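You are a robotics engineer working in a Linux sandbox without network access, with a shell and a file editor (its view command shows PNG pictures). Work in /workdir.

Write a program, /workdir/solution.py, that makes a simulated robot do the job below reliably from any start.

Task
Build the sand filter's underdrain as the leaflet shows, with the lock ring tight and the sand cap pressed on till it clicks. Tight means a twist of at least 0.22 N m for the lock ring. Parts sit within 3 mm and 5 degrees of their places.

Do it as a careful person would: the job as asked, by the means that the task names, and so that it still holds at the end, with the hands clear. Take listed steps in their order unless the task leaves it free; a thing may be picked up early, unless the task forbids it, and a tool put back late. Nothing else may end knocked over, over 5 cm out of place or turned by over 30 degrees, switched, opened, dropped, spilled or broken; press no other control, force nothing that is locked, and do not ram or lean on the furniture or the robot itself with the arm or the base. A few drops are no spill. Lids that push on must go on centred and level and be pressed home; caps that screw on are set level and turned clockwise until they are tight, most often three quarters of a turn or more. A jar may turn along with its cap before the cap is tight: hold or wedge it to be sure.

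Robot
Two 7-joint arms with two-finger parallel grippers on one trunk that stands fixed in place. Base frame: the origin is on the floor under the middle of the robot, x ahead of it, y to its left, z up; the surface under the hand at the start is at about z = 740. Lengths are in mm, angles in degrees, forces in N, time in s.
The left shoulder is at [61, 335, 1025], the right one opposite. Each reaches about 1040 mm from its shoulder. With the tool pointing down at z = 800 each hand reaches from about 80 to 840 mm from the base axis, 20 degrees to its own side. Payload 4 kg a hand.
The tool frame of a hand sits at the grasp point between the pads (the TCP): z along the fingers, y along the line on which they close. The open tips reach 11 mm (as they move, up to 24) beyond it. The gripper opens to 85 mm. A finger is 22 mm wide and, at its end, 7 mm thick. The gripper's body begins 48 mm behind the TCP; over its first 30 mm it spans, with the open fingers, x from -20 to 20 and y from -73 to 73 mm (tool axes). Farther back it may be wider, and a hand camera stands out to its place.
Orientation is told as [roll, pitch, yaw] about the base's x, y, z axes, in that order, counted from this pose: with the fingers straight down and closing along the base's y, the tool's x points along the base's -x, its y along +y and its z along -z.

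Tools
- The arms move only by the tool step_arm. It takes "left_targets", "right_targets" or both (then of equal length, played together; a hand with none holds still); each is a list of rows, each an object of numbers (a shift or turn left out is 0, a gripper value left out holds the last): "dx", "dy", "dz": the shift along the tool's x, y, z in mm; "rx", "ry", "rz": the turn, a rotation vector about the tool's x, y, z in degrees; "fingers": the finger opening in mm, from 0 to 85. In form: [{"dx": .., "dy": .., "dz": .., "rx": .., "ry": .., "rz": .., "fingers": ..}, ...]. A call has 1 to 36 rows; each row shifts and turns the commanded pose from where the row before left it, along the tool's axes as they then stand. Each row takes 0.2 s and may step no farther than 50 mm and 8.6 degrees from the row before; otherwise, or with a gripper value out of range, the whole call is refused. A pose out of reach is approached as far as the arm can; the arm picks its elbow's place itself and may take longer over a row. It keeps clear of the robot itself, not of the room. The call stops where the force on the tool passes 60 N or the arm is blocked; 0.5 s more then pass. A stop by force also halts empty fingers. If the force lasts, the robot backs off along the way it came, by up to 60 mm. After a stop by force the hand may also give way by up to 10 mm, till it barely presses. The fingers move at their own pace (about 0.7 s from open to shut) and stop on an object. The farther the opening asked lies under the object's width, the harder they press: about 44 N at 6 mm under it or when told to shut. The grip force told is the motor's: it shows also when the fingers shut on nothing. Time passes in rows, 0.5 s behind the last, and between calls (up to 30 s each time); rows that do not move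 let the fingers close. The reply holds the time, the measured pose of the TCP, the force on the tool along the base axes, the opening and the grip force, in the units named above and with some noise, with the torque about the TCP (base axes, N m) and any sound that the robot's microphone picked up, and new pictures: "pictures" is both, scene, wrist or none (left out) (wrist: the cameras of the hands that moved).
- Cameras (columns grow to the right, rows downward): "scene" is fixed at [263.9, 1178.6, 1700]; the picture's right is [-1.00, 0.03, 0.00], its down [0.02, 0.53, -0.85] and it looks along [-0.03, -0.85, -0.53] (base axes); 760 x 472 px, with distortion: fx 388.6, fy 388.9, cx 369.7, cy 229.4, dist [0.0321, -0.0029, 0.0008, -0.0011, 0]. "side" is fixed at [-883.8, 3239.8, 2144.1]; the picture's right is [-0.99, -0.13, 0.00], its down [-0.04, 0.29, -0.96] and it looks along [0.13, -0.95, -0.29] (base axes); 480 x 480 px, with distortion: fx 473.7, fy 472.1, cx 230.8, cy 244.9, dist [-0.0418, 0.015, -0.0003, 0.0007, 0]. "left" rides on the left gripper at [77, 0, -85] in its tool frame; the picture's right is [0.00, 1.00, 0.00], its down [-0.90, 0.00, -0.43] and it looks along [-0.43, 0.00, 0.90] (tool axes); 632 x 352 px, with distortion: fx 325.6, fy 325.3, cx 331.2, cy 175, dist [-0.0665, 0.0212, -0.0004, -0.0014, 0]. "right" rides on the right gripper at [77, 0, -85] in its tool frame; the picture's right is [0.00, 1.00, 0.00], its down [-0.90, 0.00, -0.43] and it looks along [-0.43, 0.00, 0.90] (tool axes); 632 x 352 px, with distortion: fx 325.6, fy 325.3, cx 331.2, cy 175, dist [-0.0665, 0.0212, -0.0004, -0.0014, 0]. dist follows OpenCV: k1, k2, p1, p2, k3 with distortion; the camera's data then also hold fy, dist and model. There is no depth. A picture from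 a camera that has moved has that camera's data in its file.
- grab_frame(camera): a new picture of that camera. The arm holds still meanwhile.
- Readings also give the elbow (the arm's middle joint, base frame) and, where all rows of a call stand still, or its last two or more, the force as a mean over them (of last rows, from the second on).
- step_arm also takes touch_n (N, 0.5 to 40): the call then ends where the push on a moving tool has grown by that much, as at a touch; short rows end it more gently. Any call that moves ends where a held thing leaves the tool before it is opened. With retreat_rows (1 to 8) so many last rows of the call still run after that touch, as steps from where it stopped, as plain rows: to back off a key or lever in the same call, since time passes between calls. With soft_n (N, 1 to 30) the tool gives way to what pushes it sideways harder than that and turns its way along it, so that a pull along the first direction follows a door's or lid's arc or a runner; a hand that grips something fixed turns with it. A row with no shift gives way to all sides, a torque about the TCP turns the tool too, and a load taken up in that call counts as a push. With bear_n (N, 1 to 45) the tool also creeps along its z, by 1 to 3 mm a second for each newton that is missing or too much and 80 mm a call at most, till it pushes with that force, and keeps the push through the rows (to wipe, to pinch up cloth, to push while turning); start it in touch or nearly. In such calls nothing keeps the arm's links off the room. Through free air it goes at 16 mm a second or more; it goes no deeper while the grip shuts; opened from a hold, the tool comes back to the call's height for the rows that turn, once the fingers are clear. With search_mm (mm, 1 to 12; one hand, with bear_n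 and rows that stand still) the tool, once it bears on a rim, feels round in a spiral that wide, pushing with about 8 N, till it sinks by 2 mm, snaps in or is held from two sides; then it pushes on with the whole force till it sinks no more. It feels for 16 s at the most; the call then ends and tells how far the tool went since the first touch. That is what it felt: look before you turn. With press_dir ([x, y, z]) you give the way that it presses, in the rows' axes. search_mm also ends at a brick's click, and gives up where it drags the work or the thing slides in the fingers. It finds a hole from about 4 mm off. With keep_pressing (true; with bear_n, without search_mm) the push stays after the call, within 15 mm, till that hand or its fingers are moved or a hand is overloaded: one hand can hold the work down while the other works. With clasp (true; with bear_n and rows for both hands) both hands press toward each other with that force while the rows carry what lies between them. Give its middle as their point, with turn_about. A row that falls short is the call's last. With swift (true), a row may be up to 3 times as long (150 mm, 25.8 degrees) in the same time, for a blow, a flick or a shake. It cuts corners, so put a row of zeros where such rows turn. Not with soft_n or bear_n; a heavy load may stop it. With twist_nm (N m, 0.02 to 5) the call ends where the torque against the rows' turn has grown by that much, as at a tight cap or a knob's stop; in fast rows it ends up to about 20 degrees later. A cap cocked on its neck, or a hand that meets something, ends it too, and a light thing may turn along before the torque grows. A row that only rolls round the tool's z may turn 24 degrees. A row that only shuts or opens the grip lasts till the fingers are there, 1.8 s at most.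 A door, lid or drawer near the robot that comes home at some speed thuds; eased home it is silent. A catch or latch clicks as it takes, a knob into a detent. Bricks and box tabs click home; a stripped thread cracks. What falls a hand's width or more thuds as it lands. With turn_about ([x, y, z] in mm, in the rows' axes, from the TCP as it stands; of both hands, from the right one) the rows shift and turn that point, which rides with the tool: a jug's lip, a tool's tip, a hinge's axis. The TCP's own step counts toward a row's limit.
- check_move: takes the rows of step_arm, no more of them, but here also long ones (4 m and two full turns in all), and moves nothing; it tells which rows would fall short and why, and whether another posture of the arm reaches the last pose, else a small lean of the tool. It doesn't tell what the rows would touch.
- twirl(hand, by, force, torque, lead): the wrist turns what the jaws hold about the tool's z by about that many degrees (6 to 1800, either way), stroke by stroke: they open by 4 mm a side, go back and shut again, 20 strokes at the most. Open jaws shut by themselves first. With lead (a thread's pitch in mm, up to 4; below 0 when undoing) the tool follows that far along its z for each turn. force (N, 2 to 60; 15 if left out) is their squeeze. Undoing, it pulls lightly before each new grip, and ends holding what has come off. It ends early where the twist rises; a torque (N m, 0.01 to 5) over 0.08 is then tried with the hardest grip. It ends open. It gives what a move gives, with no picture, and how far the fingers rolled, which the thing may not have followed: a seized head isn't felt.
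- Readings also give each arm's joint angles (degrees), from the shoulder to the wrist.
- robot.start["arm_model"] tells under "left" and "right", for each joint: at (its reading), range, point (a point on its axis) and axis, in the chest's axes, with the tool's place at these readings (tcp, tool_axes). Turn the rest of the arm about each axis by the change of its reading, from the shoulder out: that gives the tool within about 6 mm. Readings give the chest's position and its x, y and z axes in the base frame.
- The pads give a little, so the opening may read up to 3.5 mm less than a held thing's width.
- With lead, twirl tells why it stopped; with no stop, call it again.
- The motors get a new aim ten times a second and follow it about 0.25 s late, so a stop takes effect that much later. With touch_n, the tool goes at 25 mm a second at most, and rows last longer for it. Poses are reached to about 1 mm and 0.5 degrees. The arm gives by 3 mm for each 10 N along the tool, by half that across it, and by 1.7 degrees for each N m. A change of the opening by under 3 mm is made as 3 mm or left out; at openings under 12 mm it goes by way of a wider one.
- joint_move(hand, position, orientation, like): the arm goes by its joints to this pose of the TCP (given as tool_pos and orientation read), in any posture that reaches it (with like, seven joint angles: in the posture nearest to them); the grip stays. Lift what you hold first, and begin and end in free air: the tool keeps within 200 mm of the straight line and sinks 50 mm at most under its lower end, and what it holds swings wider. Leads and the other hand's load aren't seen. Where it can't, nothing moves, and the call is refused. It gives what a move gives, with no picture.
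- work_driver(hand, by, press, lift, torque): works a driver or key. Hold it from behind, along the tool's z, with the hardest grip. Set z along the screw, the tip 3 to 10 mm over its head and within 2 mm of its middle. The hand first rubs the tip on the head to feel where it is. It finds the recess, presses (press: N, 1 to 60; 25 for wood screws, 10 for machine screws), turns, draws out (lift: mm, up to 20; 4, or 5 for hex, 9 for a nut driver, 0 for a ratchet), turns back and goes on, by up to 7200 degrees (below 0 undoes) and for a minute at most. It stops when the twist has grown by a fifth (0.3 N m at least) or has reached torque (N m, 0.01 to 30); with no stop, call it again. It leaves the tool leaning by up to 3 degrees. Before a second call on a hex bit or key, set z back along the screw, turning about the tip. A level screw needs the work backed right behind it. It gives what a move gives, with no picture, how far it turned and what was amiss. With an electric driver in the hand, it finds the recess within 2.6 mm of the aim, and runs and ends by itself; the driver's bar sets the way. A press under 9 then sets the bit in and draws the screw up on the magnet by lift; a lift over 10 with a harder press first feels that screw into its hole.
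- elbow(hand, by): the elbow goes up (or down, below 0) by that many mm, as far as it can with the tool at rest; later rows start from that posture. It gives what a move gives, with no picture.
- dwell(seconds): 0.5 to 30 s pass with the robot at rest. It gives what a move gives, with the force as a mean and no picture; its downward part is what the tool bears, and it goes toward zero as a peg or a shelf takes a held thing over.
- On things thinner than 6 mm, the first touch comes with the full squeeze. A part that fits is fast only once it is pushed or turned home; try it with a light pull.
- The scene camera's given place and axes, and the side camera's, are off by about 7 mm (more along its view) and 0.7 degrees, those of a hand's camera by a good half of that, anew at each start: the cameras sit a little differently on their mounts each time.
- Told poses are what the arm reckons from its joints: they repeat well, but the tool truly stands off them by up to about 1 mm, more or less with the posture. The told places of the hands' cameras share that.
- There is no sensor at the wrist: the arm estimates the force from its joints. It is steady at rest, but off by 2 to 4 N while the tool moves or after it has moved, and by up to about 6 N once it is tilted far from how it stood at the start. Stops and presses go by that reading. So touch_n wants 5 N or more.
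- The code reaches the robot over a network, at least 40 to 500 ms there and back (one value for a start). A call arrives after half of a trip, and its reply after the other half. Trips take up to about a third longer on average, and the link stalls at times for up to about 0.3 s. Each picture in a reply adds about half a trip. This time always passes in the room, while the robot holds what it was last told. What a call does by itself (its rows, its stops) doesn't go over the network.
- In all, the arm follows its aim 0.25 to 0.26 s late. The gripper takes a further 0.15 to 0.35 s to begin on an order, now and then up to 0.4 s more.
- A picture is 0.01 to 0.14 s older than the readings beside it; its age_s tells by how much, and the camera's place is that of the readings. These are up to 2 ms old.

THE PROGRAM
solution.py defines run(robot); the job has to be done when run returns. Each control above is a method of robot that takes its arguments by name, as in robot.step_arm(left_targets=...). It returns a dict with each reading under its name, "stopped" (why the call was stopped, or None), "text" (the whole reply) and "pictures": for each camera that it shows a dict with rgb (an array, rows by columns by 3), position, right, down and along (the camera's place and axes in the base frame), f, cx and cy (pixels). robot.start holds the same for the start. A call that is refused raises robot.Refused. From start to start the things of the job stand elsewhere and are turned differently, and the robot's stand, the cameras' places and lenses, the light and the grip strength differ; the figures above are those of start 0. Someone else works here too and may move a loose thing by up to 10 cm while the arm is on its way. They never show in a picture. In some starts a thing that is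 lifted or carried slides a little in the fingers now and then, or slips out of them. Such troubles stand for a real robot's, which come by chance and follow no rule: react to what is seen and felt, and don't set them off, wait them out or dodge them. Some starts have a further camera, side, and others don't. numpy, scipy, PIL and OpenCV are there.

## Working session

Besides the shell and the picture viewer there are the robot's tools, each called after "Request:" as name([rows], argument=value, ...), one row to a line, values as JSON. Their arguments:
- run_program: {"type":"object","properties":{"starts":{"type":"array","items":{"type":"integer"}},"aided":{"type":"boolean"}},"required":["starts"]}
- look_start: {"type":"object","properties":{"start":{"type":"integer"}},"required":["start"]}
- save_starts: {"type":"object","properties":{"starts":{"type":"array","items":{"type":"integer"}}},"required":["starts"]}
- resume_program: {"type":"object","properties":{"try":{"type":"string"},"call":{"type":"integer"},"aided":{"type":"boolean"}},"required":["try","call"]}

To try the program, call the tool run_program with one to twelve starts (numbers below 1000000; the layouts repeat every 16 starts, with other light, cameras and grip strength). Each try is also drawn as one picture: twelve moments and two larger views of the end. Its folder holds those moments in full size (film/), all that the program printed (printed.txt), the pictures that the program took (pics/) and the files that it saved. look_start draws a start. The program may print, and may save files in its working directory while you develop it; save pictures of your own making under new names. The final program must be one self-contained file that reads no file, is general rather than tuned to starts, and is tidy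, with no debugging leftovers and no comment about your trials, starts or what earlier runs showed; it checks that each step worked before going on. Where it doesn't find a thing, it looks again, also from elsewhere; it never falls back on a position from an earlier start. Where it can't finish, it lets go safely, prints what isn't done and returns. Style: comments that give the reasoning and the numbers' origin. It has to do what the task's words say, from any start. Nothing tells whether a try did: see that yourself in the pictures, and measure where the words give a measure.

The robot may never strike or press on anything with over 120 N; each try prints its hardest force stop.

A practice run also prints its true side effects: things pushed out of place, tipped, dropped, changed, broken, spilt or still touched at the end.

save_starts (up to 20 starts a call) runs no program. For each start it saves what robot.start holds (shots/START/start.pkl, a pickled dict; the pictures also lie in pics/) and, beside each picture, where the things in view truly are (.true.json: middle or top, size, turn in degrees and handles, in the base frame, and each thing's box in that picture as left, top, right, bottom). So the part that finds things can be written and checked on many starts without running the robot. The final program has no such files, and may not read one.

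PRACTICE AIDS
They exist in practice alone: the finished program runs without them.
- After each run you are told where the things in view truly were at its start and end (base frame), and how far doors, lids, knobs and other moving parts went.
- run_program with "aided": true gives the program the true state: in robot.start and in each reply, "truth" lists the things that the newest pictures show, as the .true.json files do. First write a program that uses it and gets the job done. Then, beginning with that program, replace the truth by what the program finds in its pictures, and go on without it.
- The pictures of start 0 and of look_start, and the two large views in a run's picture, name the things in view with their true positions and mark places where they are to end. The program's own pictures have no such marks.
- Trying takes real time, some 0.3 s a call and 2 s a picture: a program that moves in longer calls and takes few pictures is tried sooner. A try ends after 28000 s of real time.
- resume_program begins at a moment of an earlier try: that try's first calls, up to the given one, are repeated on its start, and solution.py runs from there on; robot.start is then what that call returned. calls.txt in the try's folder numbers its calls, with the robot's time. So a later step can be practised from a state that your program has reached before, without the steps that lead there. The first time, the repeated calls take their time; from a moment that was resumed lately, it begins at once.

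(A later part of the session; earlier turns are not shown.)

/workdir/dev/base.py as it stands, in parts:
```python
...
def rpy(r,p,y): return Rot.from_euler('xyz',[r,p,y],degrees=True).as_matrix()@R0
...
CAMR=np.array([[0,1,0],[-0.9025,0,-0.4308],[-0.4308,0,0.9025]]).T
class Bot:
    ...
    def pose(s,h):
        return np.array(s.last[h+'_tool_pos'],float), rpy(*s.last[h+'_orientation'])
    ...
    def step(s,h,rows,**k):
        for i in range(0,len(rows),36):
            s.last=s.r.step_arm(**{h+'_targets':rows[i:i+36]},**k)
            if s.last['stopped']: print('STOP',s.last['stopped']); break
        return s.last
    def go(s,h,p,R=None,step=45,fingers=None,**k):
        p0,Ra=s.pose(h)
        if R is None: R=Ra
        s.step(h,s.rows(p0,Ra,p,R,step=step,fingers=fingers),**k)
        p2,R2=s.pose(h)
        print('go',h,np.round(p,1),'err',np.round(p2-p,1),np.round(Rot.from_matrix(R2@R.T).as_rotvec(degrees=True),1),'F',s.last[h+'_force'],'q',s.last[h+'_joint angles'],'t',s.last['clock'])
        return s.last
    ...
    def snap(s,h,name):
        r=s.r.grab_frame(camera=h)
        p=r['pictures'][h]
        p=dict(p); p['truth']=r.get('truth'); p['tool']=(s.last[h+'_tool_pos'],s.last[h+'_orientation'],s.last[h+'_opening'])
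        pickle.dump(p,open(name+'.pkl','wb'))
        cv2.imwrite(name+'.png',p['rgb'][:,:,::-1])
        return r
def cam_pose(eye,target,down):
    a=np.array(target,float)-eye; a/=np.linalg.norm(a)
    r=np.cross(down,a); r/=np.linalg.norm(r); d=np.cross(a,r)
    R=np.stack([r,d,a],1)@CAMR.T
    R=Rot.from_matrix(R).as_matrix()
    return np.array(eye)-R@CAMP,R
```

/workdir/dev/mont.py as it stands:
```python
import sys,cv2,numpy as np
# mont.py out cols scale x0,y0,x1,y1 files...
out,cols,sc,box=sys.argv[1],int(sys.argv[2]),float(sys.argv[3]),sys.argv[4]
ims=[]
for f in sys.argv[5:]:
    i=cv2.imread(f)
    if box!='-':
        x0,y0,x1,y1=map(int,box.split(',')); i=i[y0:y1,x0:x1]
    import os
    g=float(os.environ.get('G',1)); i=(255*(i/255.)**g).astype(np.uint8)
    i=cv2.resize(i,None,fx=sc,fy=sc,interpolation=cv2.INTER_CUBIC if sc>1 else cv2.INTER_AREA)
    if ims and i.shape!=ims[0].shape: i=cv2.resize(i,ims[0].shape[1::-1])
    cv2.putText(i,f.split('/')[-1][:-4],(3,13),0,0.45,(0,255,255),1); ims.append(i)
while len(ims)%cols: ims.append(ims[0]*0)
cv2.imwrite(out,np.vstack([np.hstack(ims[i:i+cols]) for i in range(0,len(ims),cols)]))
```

View /tmp/m.png

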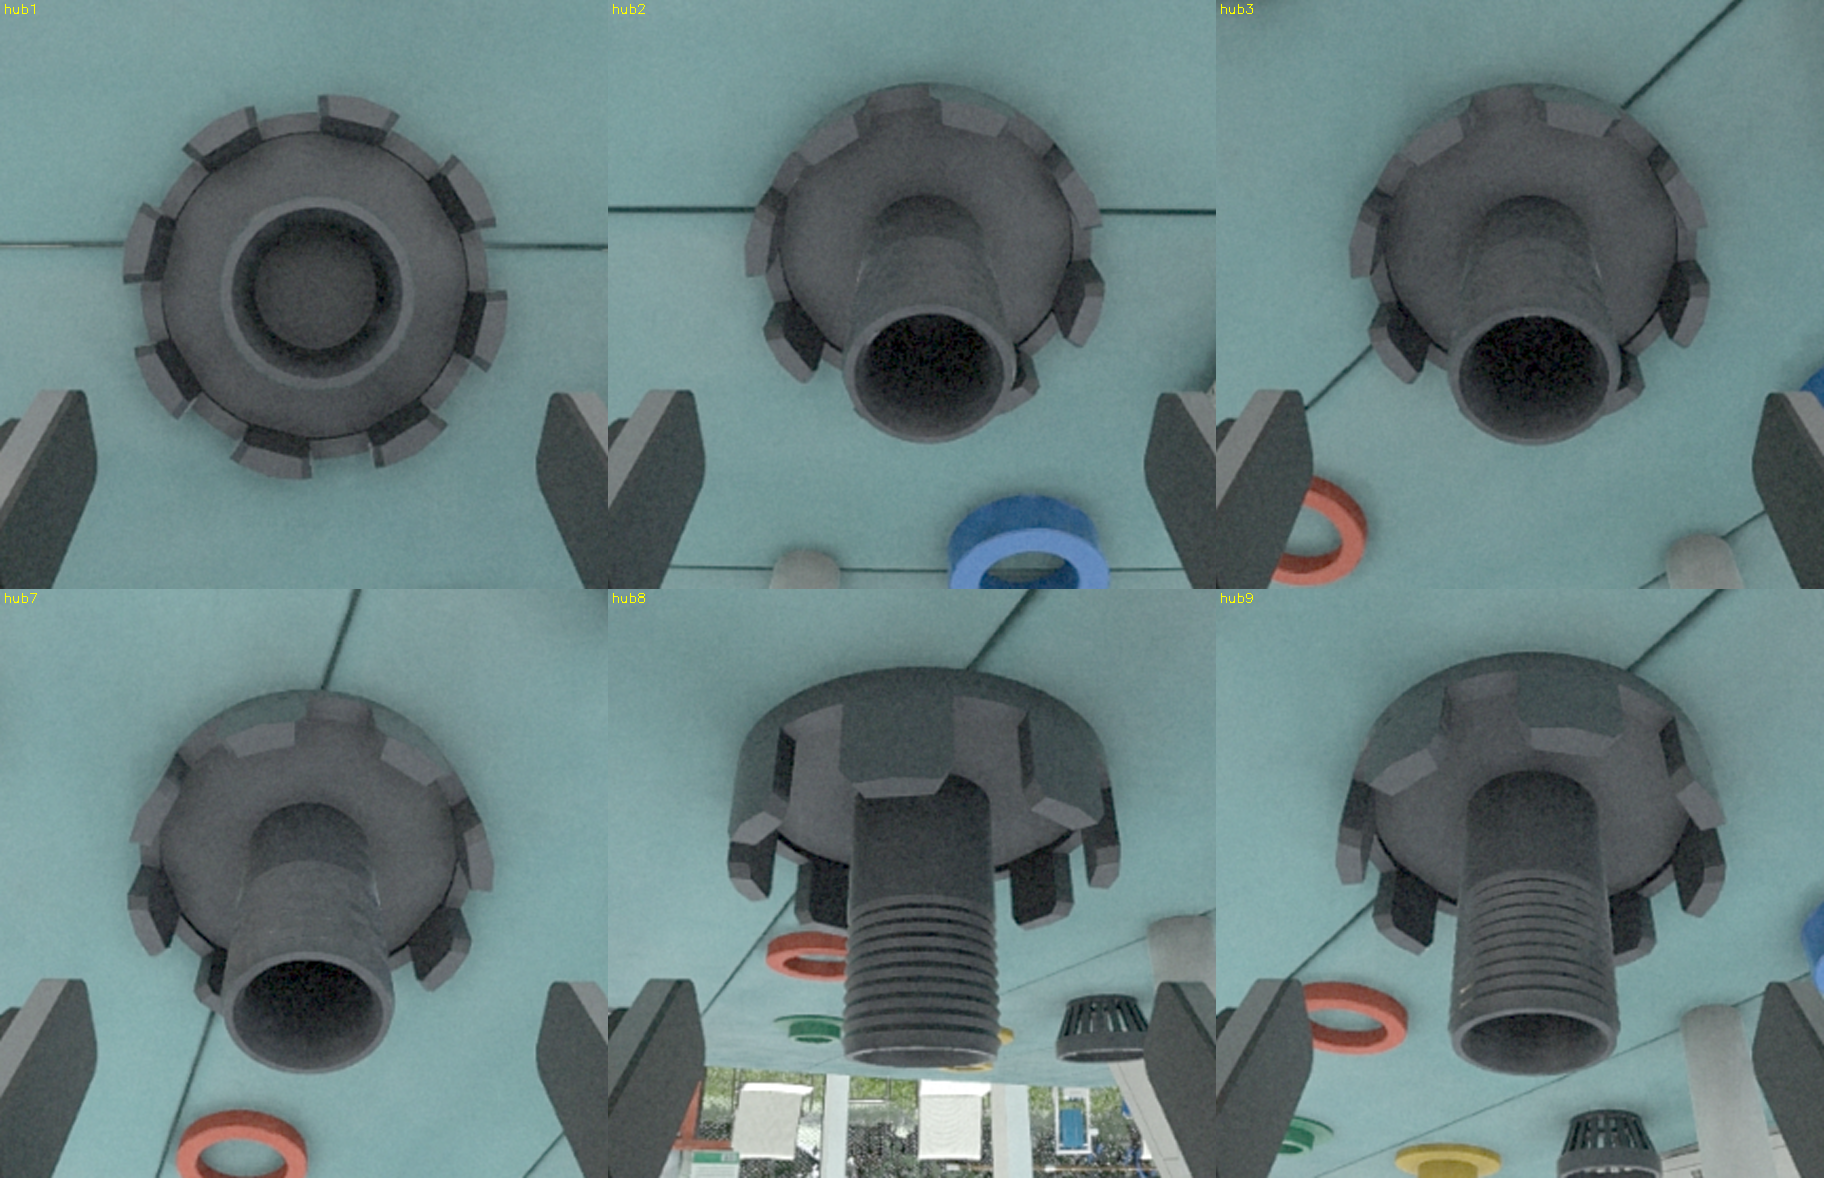

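View /tmp/a.png

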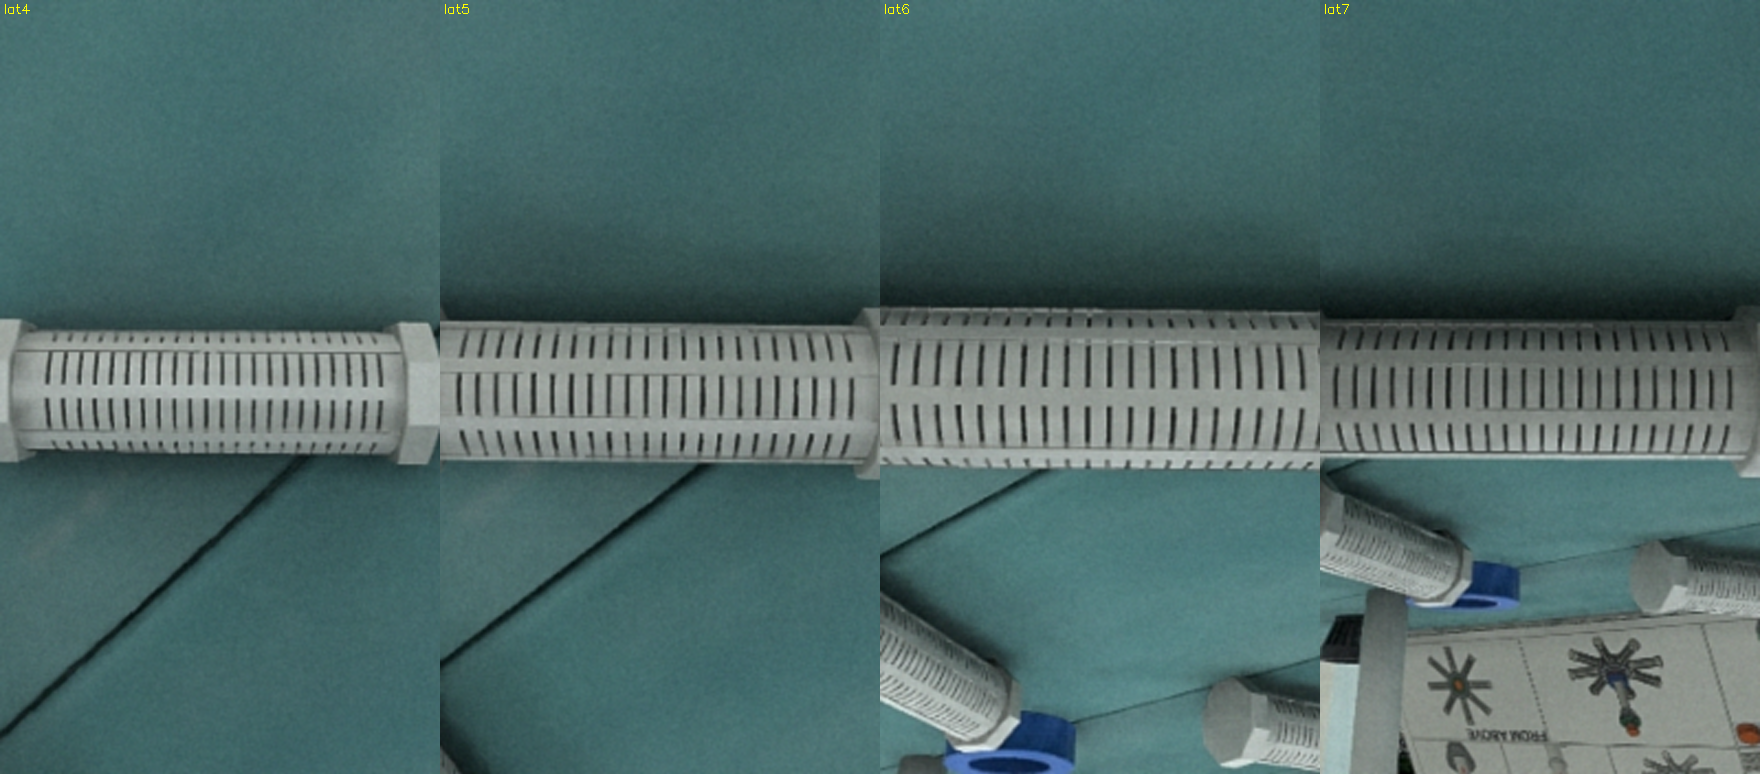

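```bash
cd /workdir; cat > dev/rect.py <<'EOF'
import numpy as np, cv2, pickle
def load(f): return pickle.load(open(f,'rb'))
def proj(p,X):
    R=np.stack([p['right'],p['down'],p['along']]); c=(X-p['position'])@R.T
    x=c[...,0]/c[...,2]; y=c[...,1]/c[...,2]; k1,k2,p1,p2,k3=p['dist']; r=x*x+y*y
    g=1+k1*r+k2*r*r
    return np.stack([p['f']*(x*g+2*p1*x*y+p2*(r+2*x*x))+p['cx'],p['fy']*(y*g+p1*(r+2*y*y)+2*p2*x*y)+p['cy']],-1)
def rect(p,o,u,v,ur,vr,s=10,g=0.7,grid=5):
    U,V=np.meshgrid(np.arange(ur[0]*s,ur[1]*s)/s,np.arange(vr[0]*s,vr[1]*s)/s)
    X=np.array(o,float)+U[...,None]*np.array(u)+V[...,None]*np.array(v)
    m=proj(p,X).astype(np.float32)
    im=cv2.remap(p['rgb'][:,:,::-1].copy(),m[...,0],m[...,1],cv2.INTER_CUBIC)
    im=(255*(im/255.)**g).astype(np.uint8); ov=im.copy()
    for a in range(int(np.ceil(ur[0]/grid))*grid,ur[1],grid):
        x=int((a-ur[0])*s); cv2.line(ov,(x,0),(x,9999),(0,255,255) if a%10==0 else (255,255,0),1)
    for a in range(int(np.ceil(vr[0]/grid))*grid,vr[1],grid):
        y=int((a-vr[0])*s); cv2.line(ov,(0,y),(9999,y),(0,255,255) if a%10==0 else (255,255,0),1)
    im=cv2.addWeighted(im,0.75,ov,0.25,0)
    for a in range(int(np.ceil(ur[0]/10))*10,ur[1],10): cv2.putText(im,str(a),(int((a-ur[0])*s)+2,12),0,0.4,(0,255,255),1)
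    for a in range(int(np.ceil(vr[0]/10))*10,vr[1],10): cv2.putText(im,str(a),(2,int((a-vr[0])*s)-2),0,0.4,(0,255,255),1)
    return im
EOF
python3 -c "
import sys; sys.path.insert(0,'dev')
from rect import *
ims=[]
for k in (4,6):
    p=load(f'runs/003_start5/lat{k}.pkl'); o=np.array([522,241,754.]); a=np.radians(-133); u=np.array([np.cos(a),np.sin(a),0])
    v=np.cross(u,p['position']-o); v/=np.linalg.norm(v)
    ims.append(rect(p,o,u,v,(-60,60),(-22,22),s=14,g=1))
cv2.imwrite('/tmp/a.png',np.vstack(ims))
p=load('runs/003_start5/hub1.pkl')
a=np.radians(9);u=np.array([np.cos(a),np.sin(a),0]); v=np.array([np.sin(a),-np.cos(a),0])
A=rect(p,[555,4,768],u,v,(-52,52),(-52,52),s=9,g=0.5)
p=load('runs/003_start5/hub8.pkl'); o=np.array([555,4,740.]); d=o-p['position']; d[2]=0; d/=np.linalg.norm(d)
B=rect(p,o-d*45,np.cross(d,[0,0,1]),[0,0,-1],(-52,52),(-84,20),s=9,g=0.5)
print(p['position'])
cv2.imwrite('/tmp/m.png',np.hstack([A,B]))
"
```

```text
[498.8 127.2 823.8]
```

View /tmp/a.png

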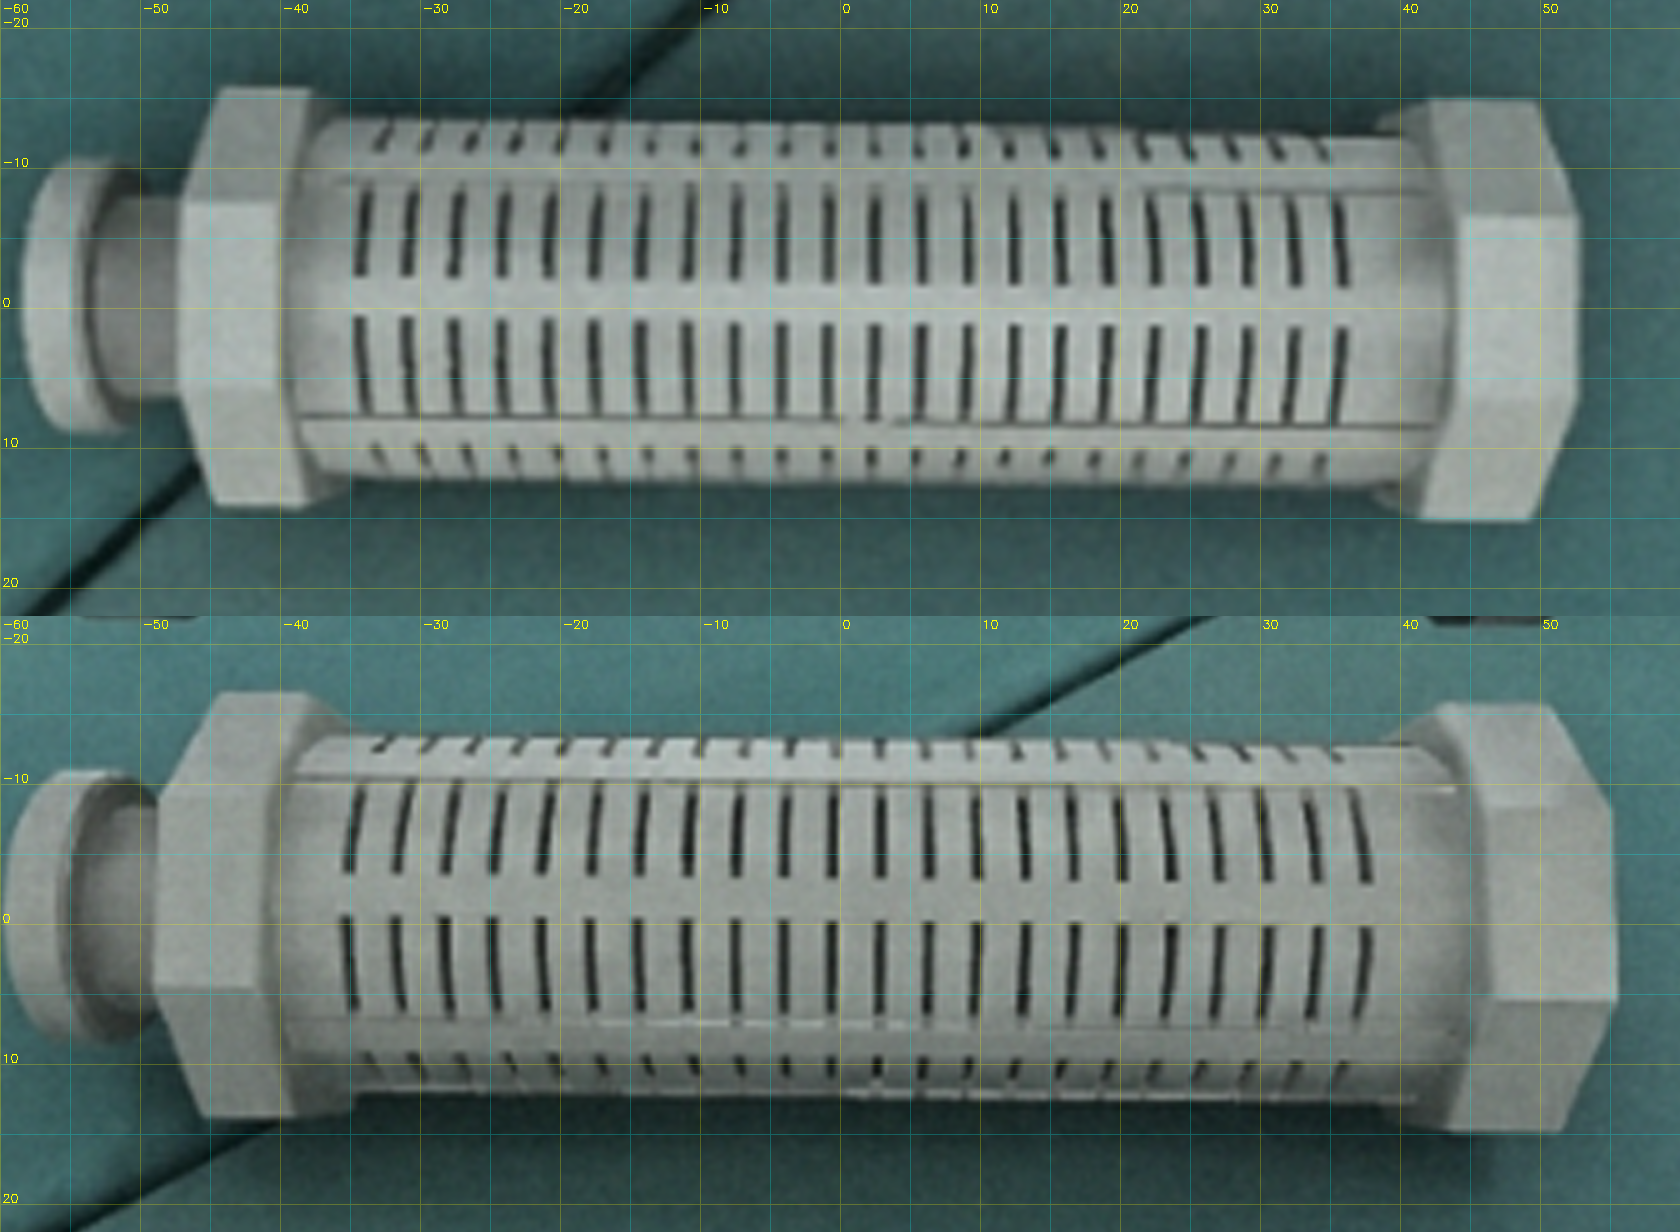

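View /tmp/m.png

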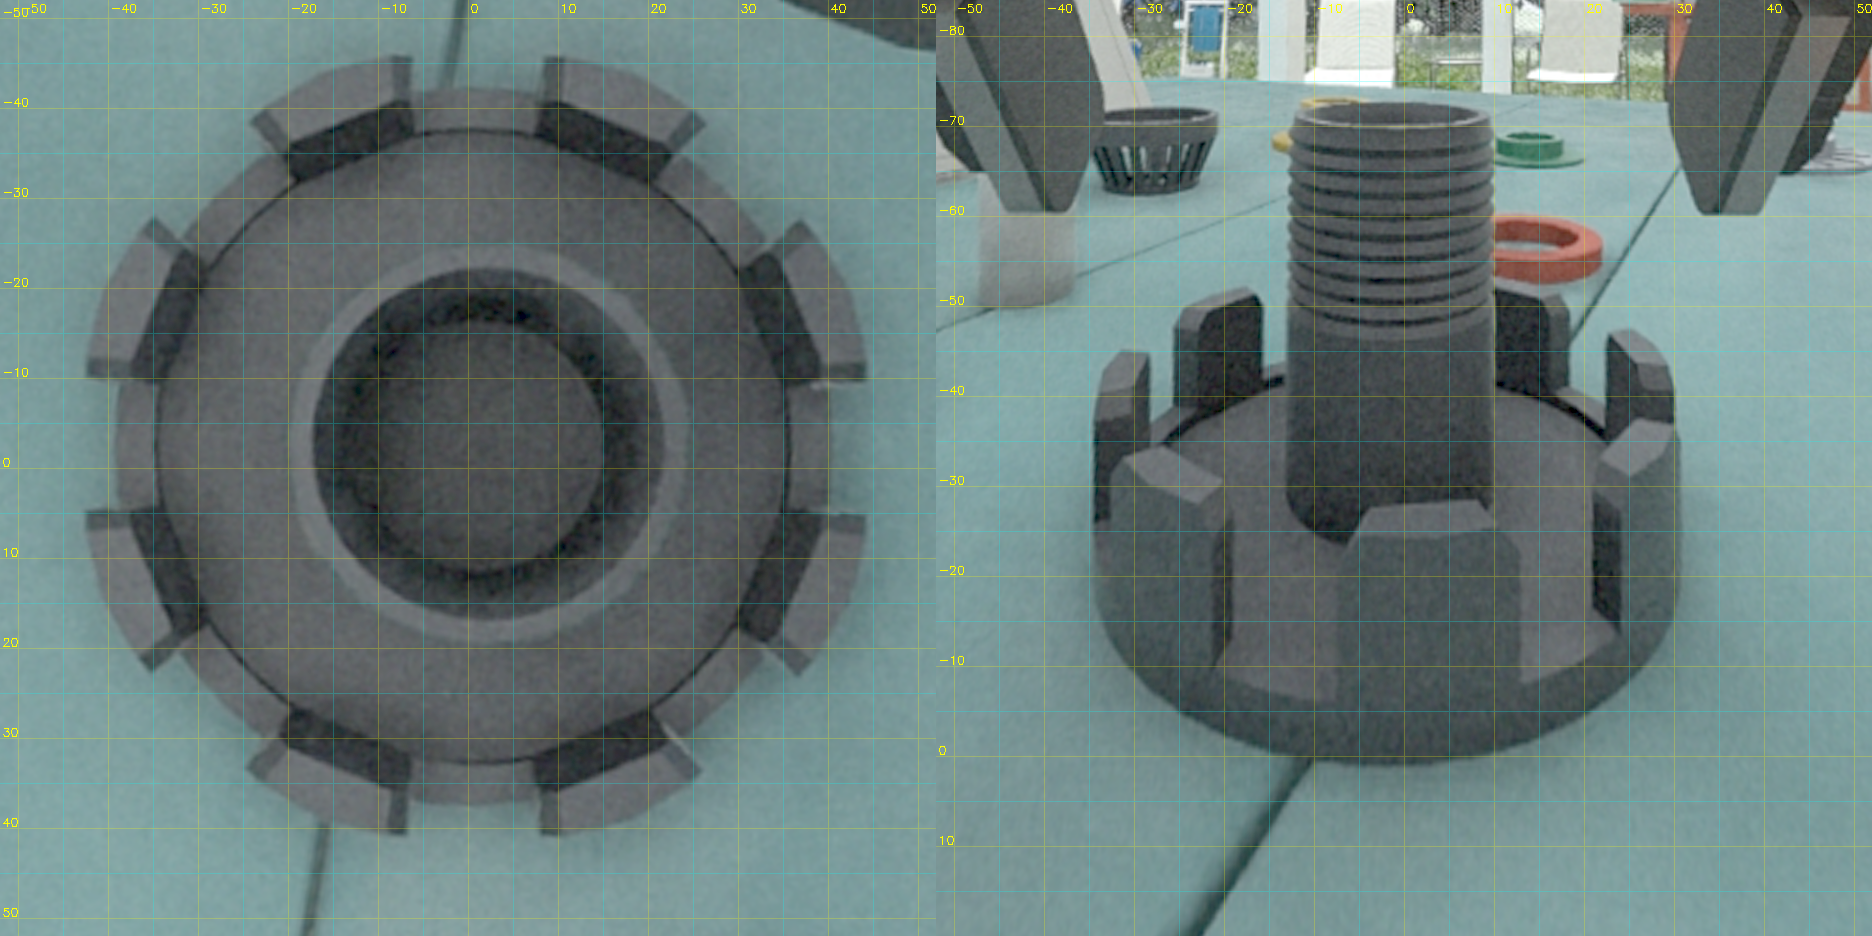

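```bash
cd /workdir
cat dev/base.py > solution.py; cat >> solution.py <<'EOF'
def view(b,h,t,d,el,az,name):
    a=np.radians(az); e=np.radians(el)
    fw=np.array([np.cos(a),np.sin(a),0])
    eye=np.array(t,float)-fw*d*np.cos(e)+np.array([0,0,d*np.sin(e)])
    p,R=cam_pose(eye,t,fw*np.sin(e)+np.array([0,0,np.cos(e)]))
    b.go(h,p,R); b.step(h,[{}]*2); b.snap(h,name)
def run(robot):
    b=Bot(robot)
    b.go('left',[400,450,1100])
    P=dict(lock=[594,-118,748],basket=[601,-262,756],cap=[463,-200,751],cover=[487,-104,747],shield=[306,-123,746],seal=[381,-360,744])
    for n,c in P.items():
        az=-20 if n!='seal' else -25
        view(b,'right',c,135,64.5,az,n+'0')
        if n!='seal': view(b,'right',c,135 if n!='cap' else 120,27,az,n+'1')
        view(b,'right',c,300,64.5,az,n+'2')
    view(b,'right',[487,-455,900],150,45,-50,'pipe0')
    view(b,'right',[487,-455,850],230,25,-50,'pipe1')
    b.go('right',[480,-200,1000],rpy(0,0,-50))
    k=0
    for az in (-20,-110,-200,-290):
        for d,off in ((330,60),(150,0)):
            view(b,'right',[487,-104+off,747],d,64.5,az,f'cal{k}'); k+=1
    b.go('right',[420,-200,1000],rpy(0,0,180))
    b.go('right',[400,-280,830],rpy(0,0,180))
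    for f in (85,70,56,44,33,24,12,0):
        b.step('right',[{'fingers':f},{},{}]); b.snap('right',f'fing{f}'); print(b.last['right_opening'])
    b.go('right',[450,-100,1000],rpy(0,0,180),fingers=45)
    view(b,'left',[450,-100,1070],330,10,-80,'grip0')
    view(b,'left',[450,-100,1070],330,0,-90,'grip1')
    b.go('right',[450,-100,1000],rpy(0,0,-90)); b.snap('left','grip2')
    b.step('right',[{'fingers':85},{},{}]); b.snap('left','grip3')
    b.step('right',[{'fingers':0},{},{}]); b.snap('left','grip4')
    r=robot.check_move(right_targets=[{'rz':-170},{'dx':900}]); print(r)
    r=robot.check_move(right_targets=[{'rz':170}]); print(r)
EOF
```

```text
(no output)
```

Request:
run_program(starts=[3], aided=true)

```text
start 3: the program ran to its end; ended at 153 s after 116 calls; force stops 0; side effects: none; picture: runs/004_start3/film.png
truly, at the start (base frame, mm): filter hub middle [606.0, 113.0, 772.0], turned -104.0 degrees; slotted lateral middle [336.0, 166.0, 754.0], turned -167.0 degrees; slotted lateral middle [756.0, 300.0, 754.0], turned 149.0 degrees; slotted lateral middle [397.0, 282.0, 754.0], turned -63.0 degrees; slotted lateral middle [356.0, 8.0, 754.0], turned -96.0 degrees; slotted lateral middle [301.0, 296.0, 754.0], turned -49.0 degrees; slotted lateral middle [606.0, 426.0, 754.0], turned -6.0 degrees; slotted lateral middle [450.0, 81.0, 754.0], turned 129.0 degrees; slotted lateral middle [529.0, 315.0, 754.0], turned -46.0 degrees; hub cover middle [487.0, -104.0, 747.0], turned -168.0 degrees; standpipe middle [487.0, -455.0, 827.0], turned 102.0 degrees; diffuser basket middle [601.0, -262.0, 756.0], turned 101.0 degrees; diffuser shield middle [306.0, -123.0, 746.0], turned 94.0 degrees; lock ring middle [594.0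, -118.0, 748.0], turned -97.0 degrees; sand cap middle [463.0, -200.0, 751.0], turned -58.0 degrees; leaflet middle [808.0, 0.0, 873.0], turned -85.0 degrees
truly, at the end (base frame, mm): filter hub middle [606.0, 113.0, 772.0], turned -104.0 degrees; slotted lateral middle [336.0, 166.0, 754.0], turned -167.0 degrees; slotted lateral middle [397.0, 282.0, 754.0], turned -63.0 degrees; slotted lateral middle [356.0, 8.0, 754.0], turned -96.0 degrees; slotted lateral middle [301.0, 296.0, 754.0], turned -49.0 degrees; slotted lateral middle [606.0, 426.0, 754.0], turned -6.0 degrees; slotted lateral middle [450.0, 81.0, 754.0], turned 129.0 degrees; slotted lateral middle [529.0, 315.0, 754.0], turned -46.0 degrees; hub cover middle [487.0, -104.0, 747.0], turned -168.0 degrees; sealing ring middle [381.0, -360.0, 744.0], turned 45.0 degrees; standpipe middle [487.0, -455.0, 827.0], turned 102.0 degrees; diffuser basket middle [555.0, -221.0, 756.0], turned 100.0 degrees; diffuser shield middle [306.0, -123.0, 746.0], turned 94.0 degrees; lock ring middle [594.0, -118.0, 748.0], turned -97.0 degrees; sand cap middle [463.0, -200.0, 751.0], turned -58.0 degrees; pipe holder middle [580.0, -385.0, 753.0], turned -90.0 degrees
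: [420.0, 193.0, 265.0], 'yaw': -85.0, 'tilt': 0, 'foot_top_z': [740.0, 1005.0]}], 'pictures': {}}
{'stopped': None, 'text': 'every row is in reach', 'every row is in reach': '', 'truth': [{'name': 'filter hub', 'centre': [606.0, 113.0, 772.0], 'size': [90.0, 90.0, 64.0], 'yaw': -104.0, 'tilt': 0, 'foot_top_z': [740.0, 804.0]}, {'name': 'slotted lateral', 'centre': [336.0, 166.0, 754.0], 'size': [100.0, 28.0, 28.0], 'yaw': -167.0, 'tilt': 0, 'foot_top_z': [740.0, 768.0]}, {'name': 'slotted lateral', 'centre': [397.0, 282.0, 754.0], 'size': [100.0, 28.0, 28.0], 'yaw': -63.0, 'tilt': 0, 'foot_top_z': [740.0, 768.0]}, {'name': 'slotted lateral', 'centre': [356.0, 8.0, 754.0], 'size': [100.0, 28.0, 28.0], 'yaw': -96.0, 'tilt': 0, 'foot_top_z': [740.0, 768.0]}, {'name': 'slotted lateral', 'centre': [301.0, 296.0, 754.0], 'size': [100.0, 28.0, 28.0], 'yaw': -49.0, 'tilt': 0, 'foot_top_z': [740.0, 768.0]}, {'name': 'slotted lateral', 'centre': [606.0, 426.0, 754.0], 'size': [100.0, 28.0, 28.0], 'yaw': -6.0, 'tilt': 0, 'foot_top_z': [740.0, 768.0]}, {'name': 'slotted lateral', 'centre': [450.0, 81.0, 754.0], 'size': [100.0, 28.0, 28.0], 'yaw': 129.0, 'tilt': 0, 'foot_top_z': [740.0, 768.0]}, {'name': 'slotted lateral', 'centre': [529.0, 315.0, 754.0], 'size': [100.0, 28.0, 28.0], 'yaw': -46.0, 'tilt': 0, 'foot_top_z': [740.0, 768.0]}, {'name': 'hub cover', 'centre': [487.0, -104.0, 747.0], 'size': [89.0, 89.0, 14.0], 'yaw': -168.0, 'tilt': 0, 'foot_top_z': [740.0, 754.0]}, {'name': 'sealing ring', 'centre': [381.0, -360.0, 744.0], 'size': [50.0, 50.0, 8.0], 'yaw': 45.0, 'tilt': 0, 'foot_top_z': [740.0, 748.0]}, {'name': 'standpipe', 'centre': [487.0, -455.0, 827.0], 'size': [33.0, 33.0, 175.0], 'yaw': 102.0, 'tilt': 0, 'foot_top_z': [740.0, 915.0]}, {'name': 'diffuser basket', 'centre':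 [555.0, -221.0, 756.0], 'size': [58.0, 57.0, 32.0], 'yaw': 100.0, 'tilt': 0, 'foot_top_z': [740.0, 772.0]}, {'name': 'diffuser shield', 'centre': [306.0, -123.0, 746.0], 'size': [58.0, 58.0, 12.0], 'yaw': 94.0, 'tilt': 0, 'foot_top_z': [740.0, 752.0]}, {'name': 'sand cap', 'centre': [463.0, -200.0, 751.0], 'size': [33.0, 33.0, 23.0], 'yaw': -58.0, 'tilt': 0, 'foot_top_z': [740.0, 763.0]}, {'name': 'pipe holder', 'centre': [580.0, -385.0, 753.0], 'size': [72.0, 72.0, 26.0], 'yaw': -90.0, 'tilt': 0, 'foot_top_z': [740.0, 766.0]}, {'name': 'leaflet', 'centre': [808.0, 0.0, 873.0], 'size': [420.0, 193.0, 265.0], 'yaw': -85.0, 'tilt': 0, 'foot_top_z': [740.0, 1005.0]}], 'pictures': {}}
```

```bash
cd /workdir; D=runs/004_start3; tail -17 $D/printed.txt | cut -c1-330 | sed "s/'truth.*//"; G=0.7 python3 dev/mont.py /tmp/m.png 5 1.5 205,55,465,295 $D/{lock,basket,cap,cover,shield}0.png $D/{lock,basket,cap,cover,shield}1.png $D/seal0.png $D/pipe{0,1}.png;  G=0.6 python3 dev/mont.py /tmp/a.png 3 0.9 - $D/grip{1,2,3}.png $D/fing{56,33,0}.png
```

```text
go right [491.2 -92.3 797.4] err [-0.1  0.7  0.6] [-0.   0.2 -0.2] F [0.8, -0.1, 0.6] q [24.7, 42.1, -6.4, 95.3, 6.2, 43.0, -144.2] t 108.4
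go right [ 420 -200 1000] err [ 0.6  0.1 -0.2] [ 0.2  0.2 -0.2] F [-1.7, 0.5, 1.3] q [-13.2, 18.0, -42.7, 99.2, 12.8, 68.0, -33.2] t 114.0
go right [ 400 -280  830] err [-0.5 -0.3 -0.8] [ 0.1  0.1 -0.1] F [2.1, 0.1, 0.8] q [-16.3, 29.4, -32.7, 122.3, 27.0, 35.5, -35.6] t 115.8
85.2
70.1
55.9
43.9
33.1
24.0
12.0
0.0
go right [ 450 -100 1000] err [-0.5  0.5 -1.2] [-0.4 -0.2 -0.1] F [-2.3, -0.3, -0.3] q [5.0, 27.0, -39.4, 86.9, 18.1, 72.6, -47.0] t 135.2
go left [ 413.3  107.9 1140.6] err [0.3 0.  0.4] [ 0.1  0.1 -0.2] F [0.9, 0.0, -1.0] q [-40.5, 75.8, -136.8, 109.0, 60.4, 71.9, 174.7] t 138.4
go left [ 450.   120.1 1102.9] err [-5.3 -2.   4.6] [1.2 0.2 1.5] F [-0.9, -1.1, -0.6] q [-9.7, 102.6, -175.2, 107.4, 81.0, 111.4, 175.3] t 141.9
go right [ 450 -100 1000] err [0.1 0.3 1. ] [ 0.   0.  -0.1] F [-1.1, -1.5, 0.3] q [-7.0, 35.7, -64.1, 86.2, 32.4, 78.5, 30.4] t 146.7
{'stopped': None, 'text': 'right hand would fall short: row 2 (row 2: joint 6, 7 at its end (1 is at the shoulder); short by 721.0 mm and 0.0 degrees; no clear posture reaches the last pose from here; it does with the tool turned by [-12.0, -9.0, 0.0] degrees about the base axes)', 'right hand would fall short': 'row 2 (row 2: j
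{'stopped': None, 'text': 'every row is in reach', 'every row is in reach': '', 
```

View /tmp/m.png

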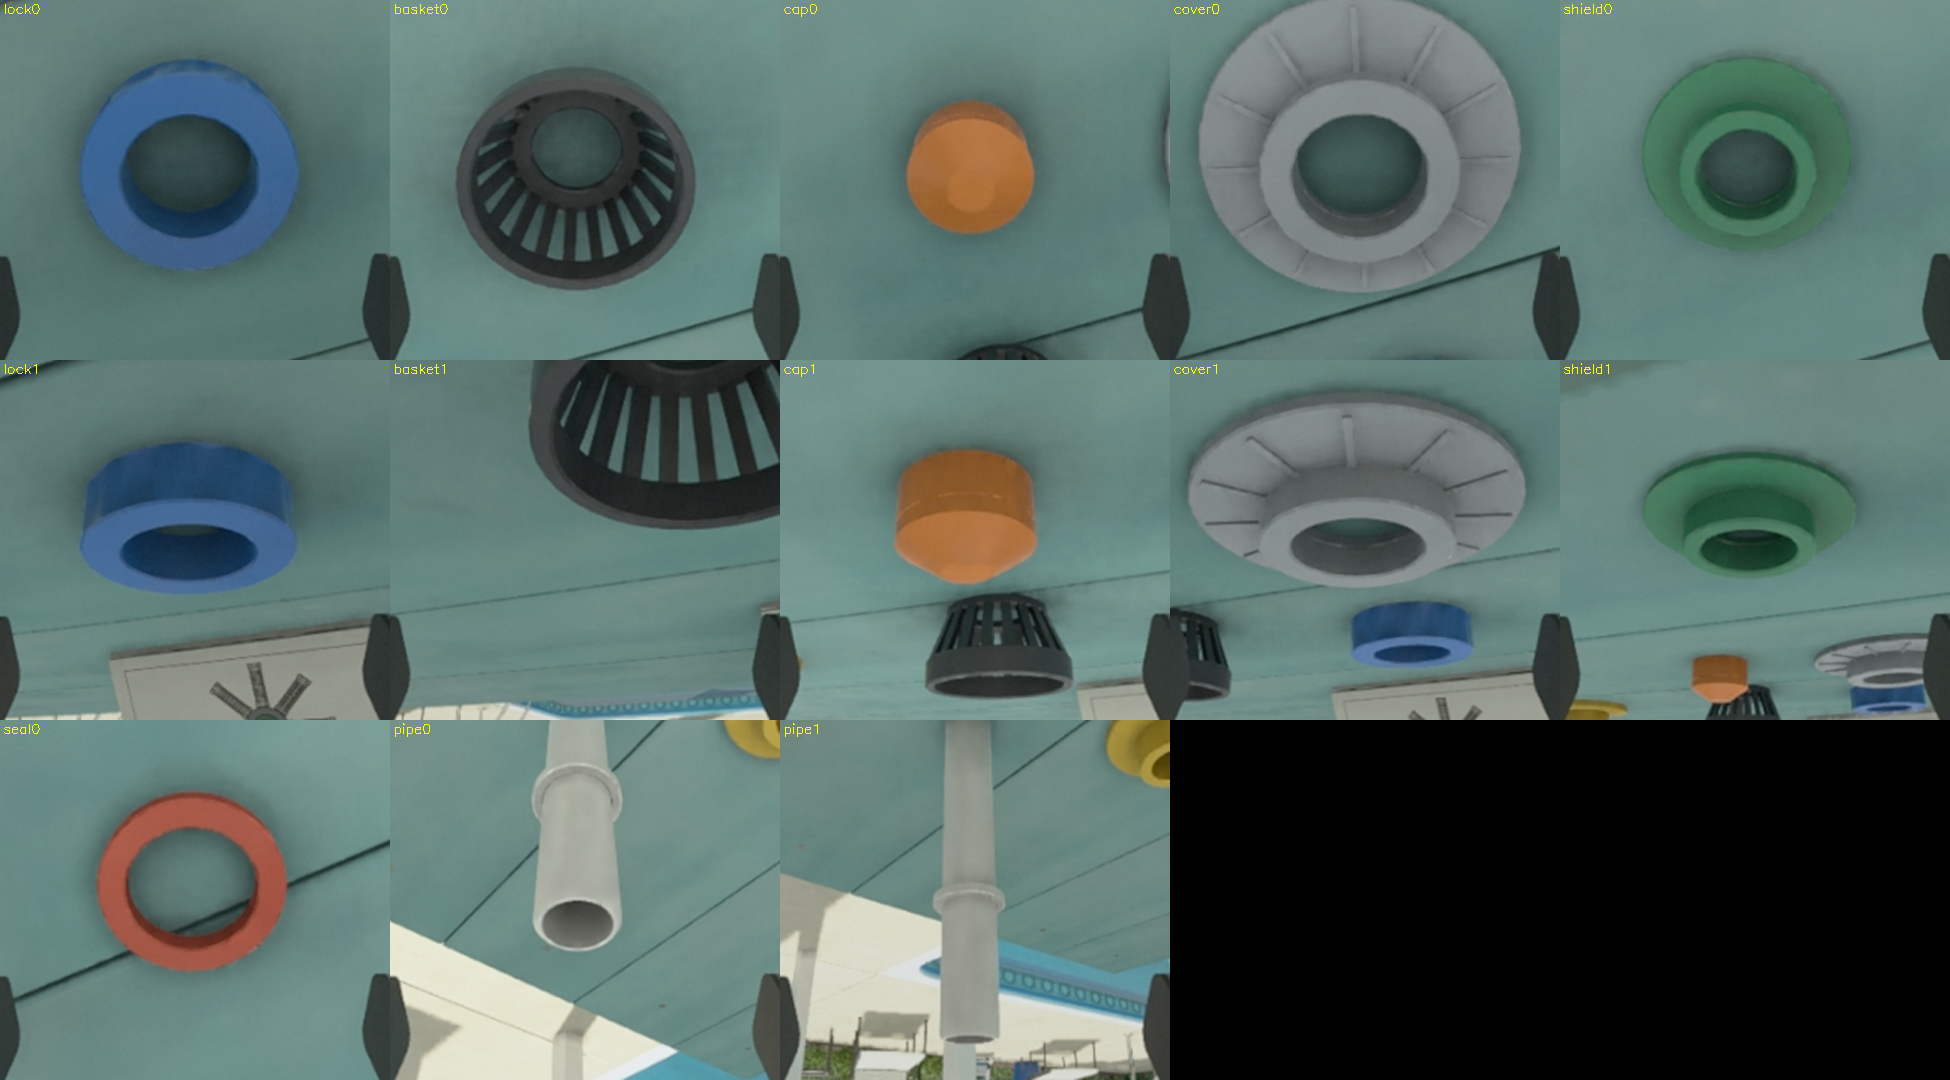

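View /tmp/a.png

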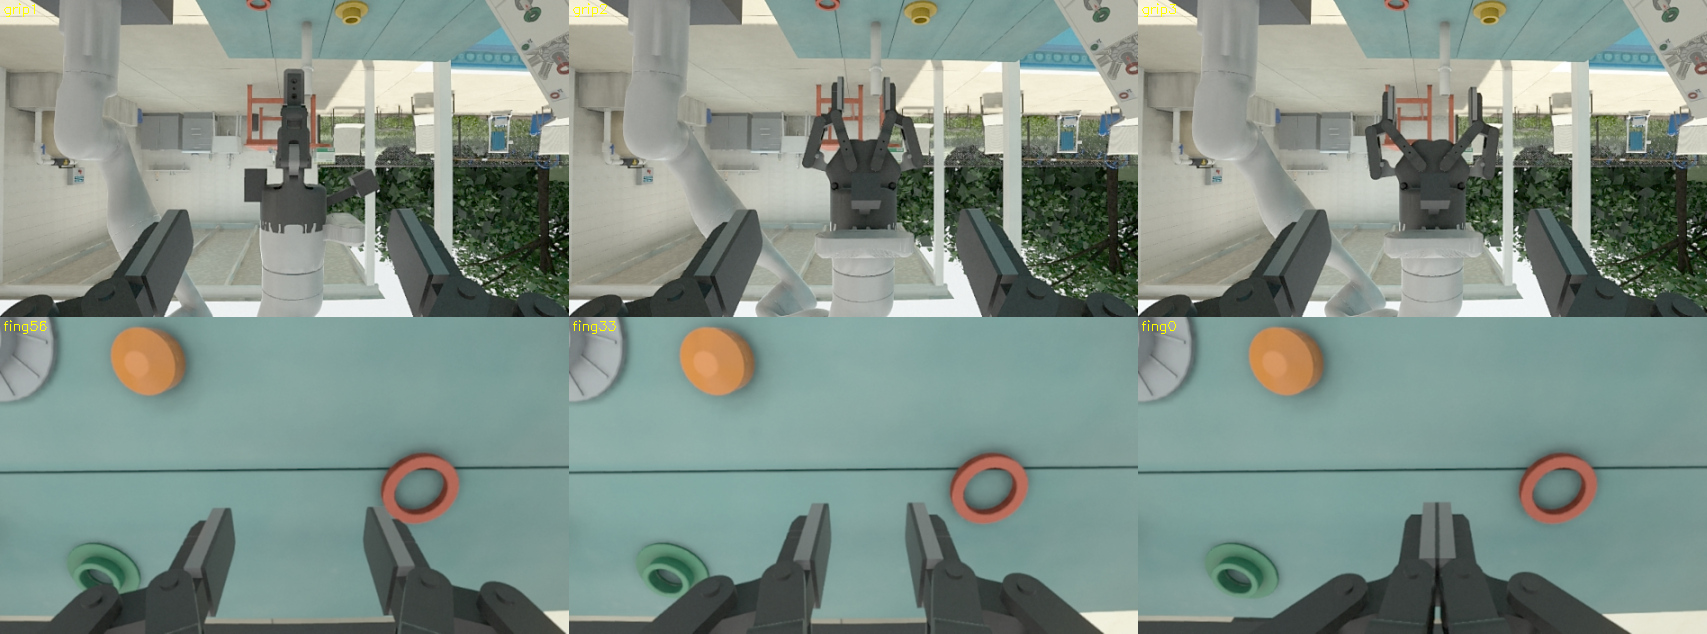

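```bash
cd /workdir
python3 -c "
import sys; sys.path.insert(0,'dev')
from rect import *; from base import *
import glob
np.set_printoptions(precision=3,suppress=True)
P=[];Q=[]
for f in sorted(glob.glob('runs/004_start3/*.pkl')):
    if 'grip' in f: continue
    p=load(f); R=rpy(*p['tool'][1]); C=np.stack([p['right'],p['down'],p['along']],1)
    P.append(R.T@(p['position']-p['tool'][0])); Q.append(Rot.from_matrix(R.T@C@CAMR.T).as_rotvec(degrees=True))
    if 'fing' in f: print(p['tool'],p['position'],p['along'])
print(np.mean(P,0),np.std(P,0),np.mean(Q,0),np.std(Q,0))
ims=[]
for k in (1,2,3,4):
    p=load(f'runs/004_start3/grip{k}.pkl'); ims.append(rect(p,[450,-100,1000],[1,0,0],[0,0,-1],(-80,110) if k==1 else (-85,85),(-200,40),s=2.7,g=0.5,grid=10))
print(p['position'])
cv2.imwrite('/tmp/a.png',np.hstack(ims))
"
```

```text
([399.7, -280.2, 830.0], [0.0, 0.0, 179.9], 0.0) [ 477.8 -280.3  915.4] [-0.429 -0.001 -0.903]
([399.7, -280.2, 830.0], [0.0, 0.0, 179.9], 12.0) [ 477.8 -280.3  915.4] [-0.429 -0.001 -0.903]
([399.7, -280.1, 830.0], [0.0, 0.0, 179.9], 24.0) [ 477.8 -280.3  915.4] [-0.429 -0.001 -0.903]
([399.7, -280.1, 830.0], [0.0, 0.0, 179.9], 33.1) [ 477.8 -280.3  915.4] [-0.429 -0.    -0.903]
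([399.7, -280.1, 830.0], [0.0, 0.0, 179.9], 43.9) [ 477.8 -280.3  915.4] [-0.429 -0.    -0.903]
([399.7, -280.2, 830.0], [0.0, 0.0, 179.9], 55.9) [ 477.8 -280.3  915.4] [-0.429 -0.001 -0.903]
([399.7, -280.1, 830.0], [0.0, 0.0, 179.9], 70.1) [ 477.8 -280.3  915.4] [-0.429 -0.001 -0.903]
([399.8, -280.2, 830.0], [0.0, 0.1, 179.9], 85.2) [ 477.8 -280.3  915.4] [-0.429 -0.001 -0.903]
[ 76.376   0.168 -84.955] [1.243 0.549 0.427] [-0.032  0.029 -0.053] [0.036 0.044 0.027]
[ 441.4  228.3 1077. ]
```

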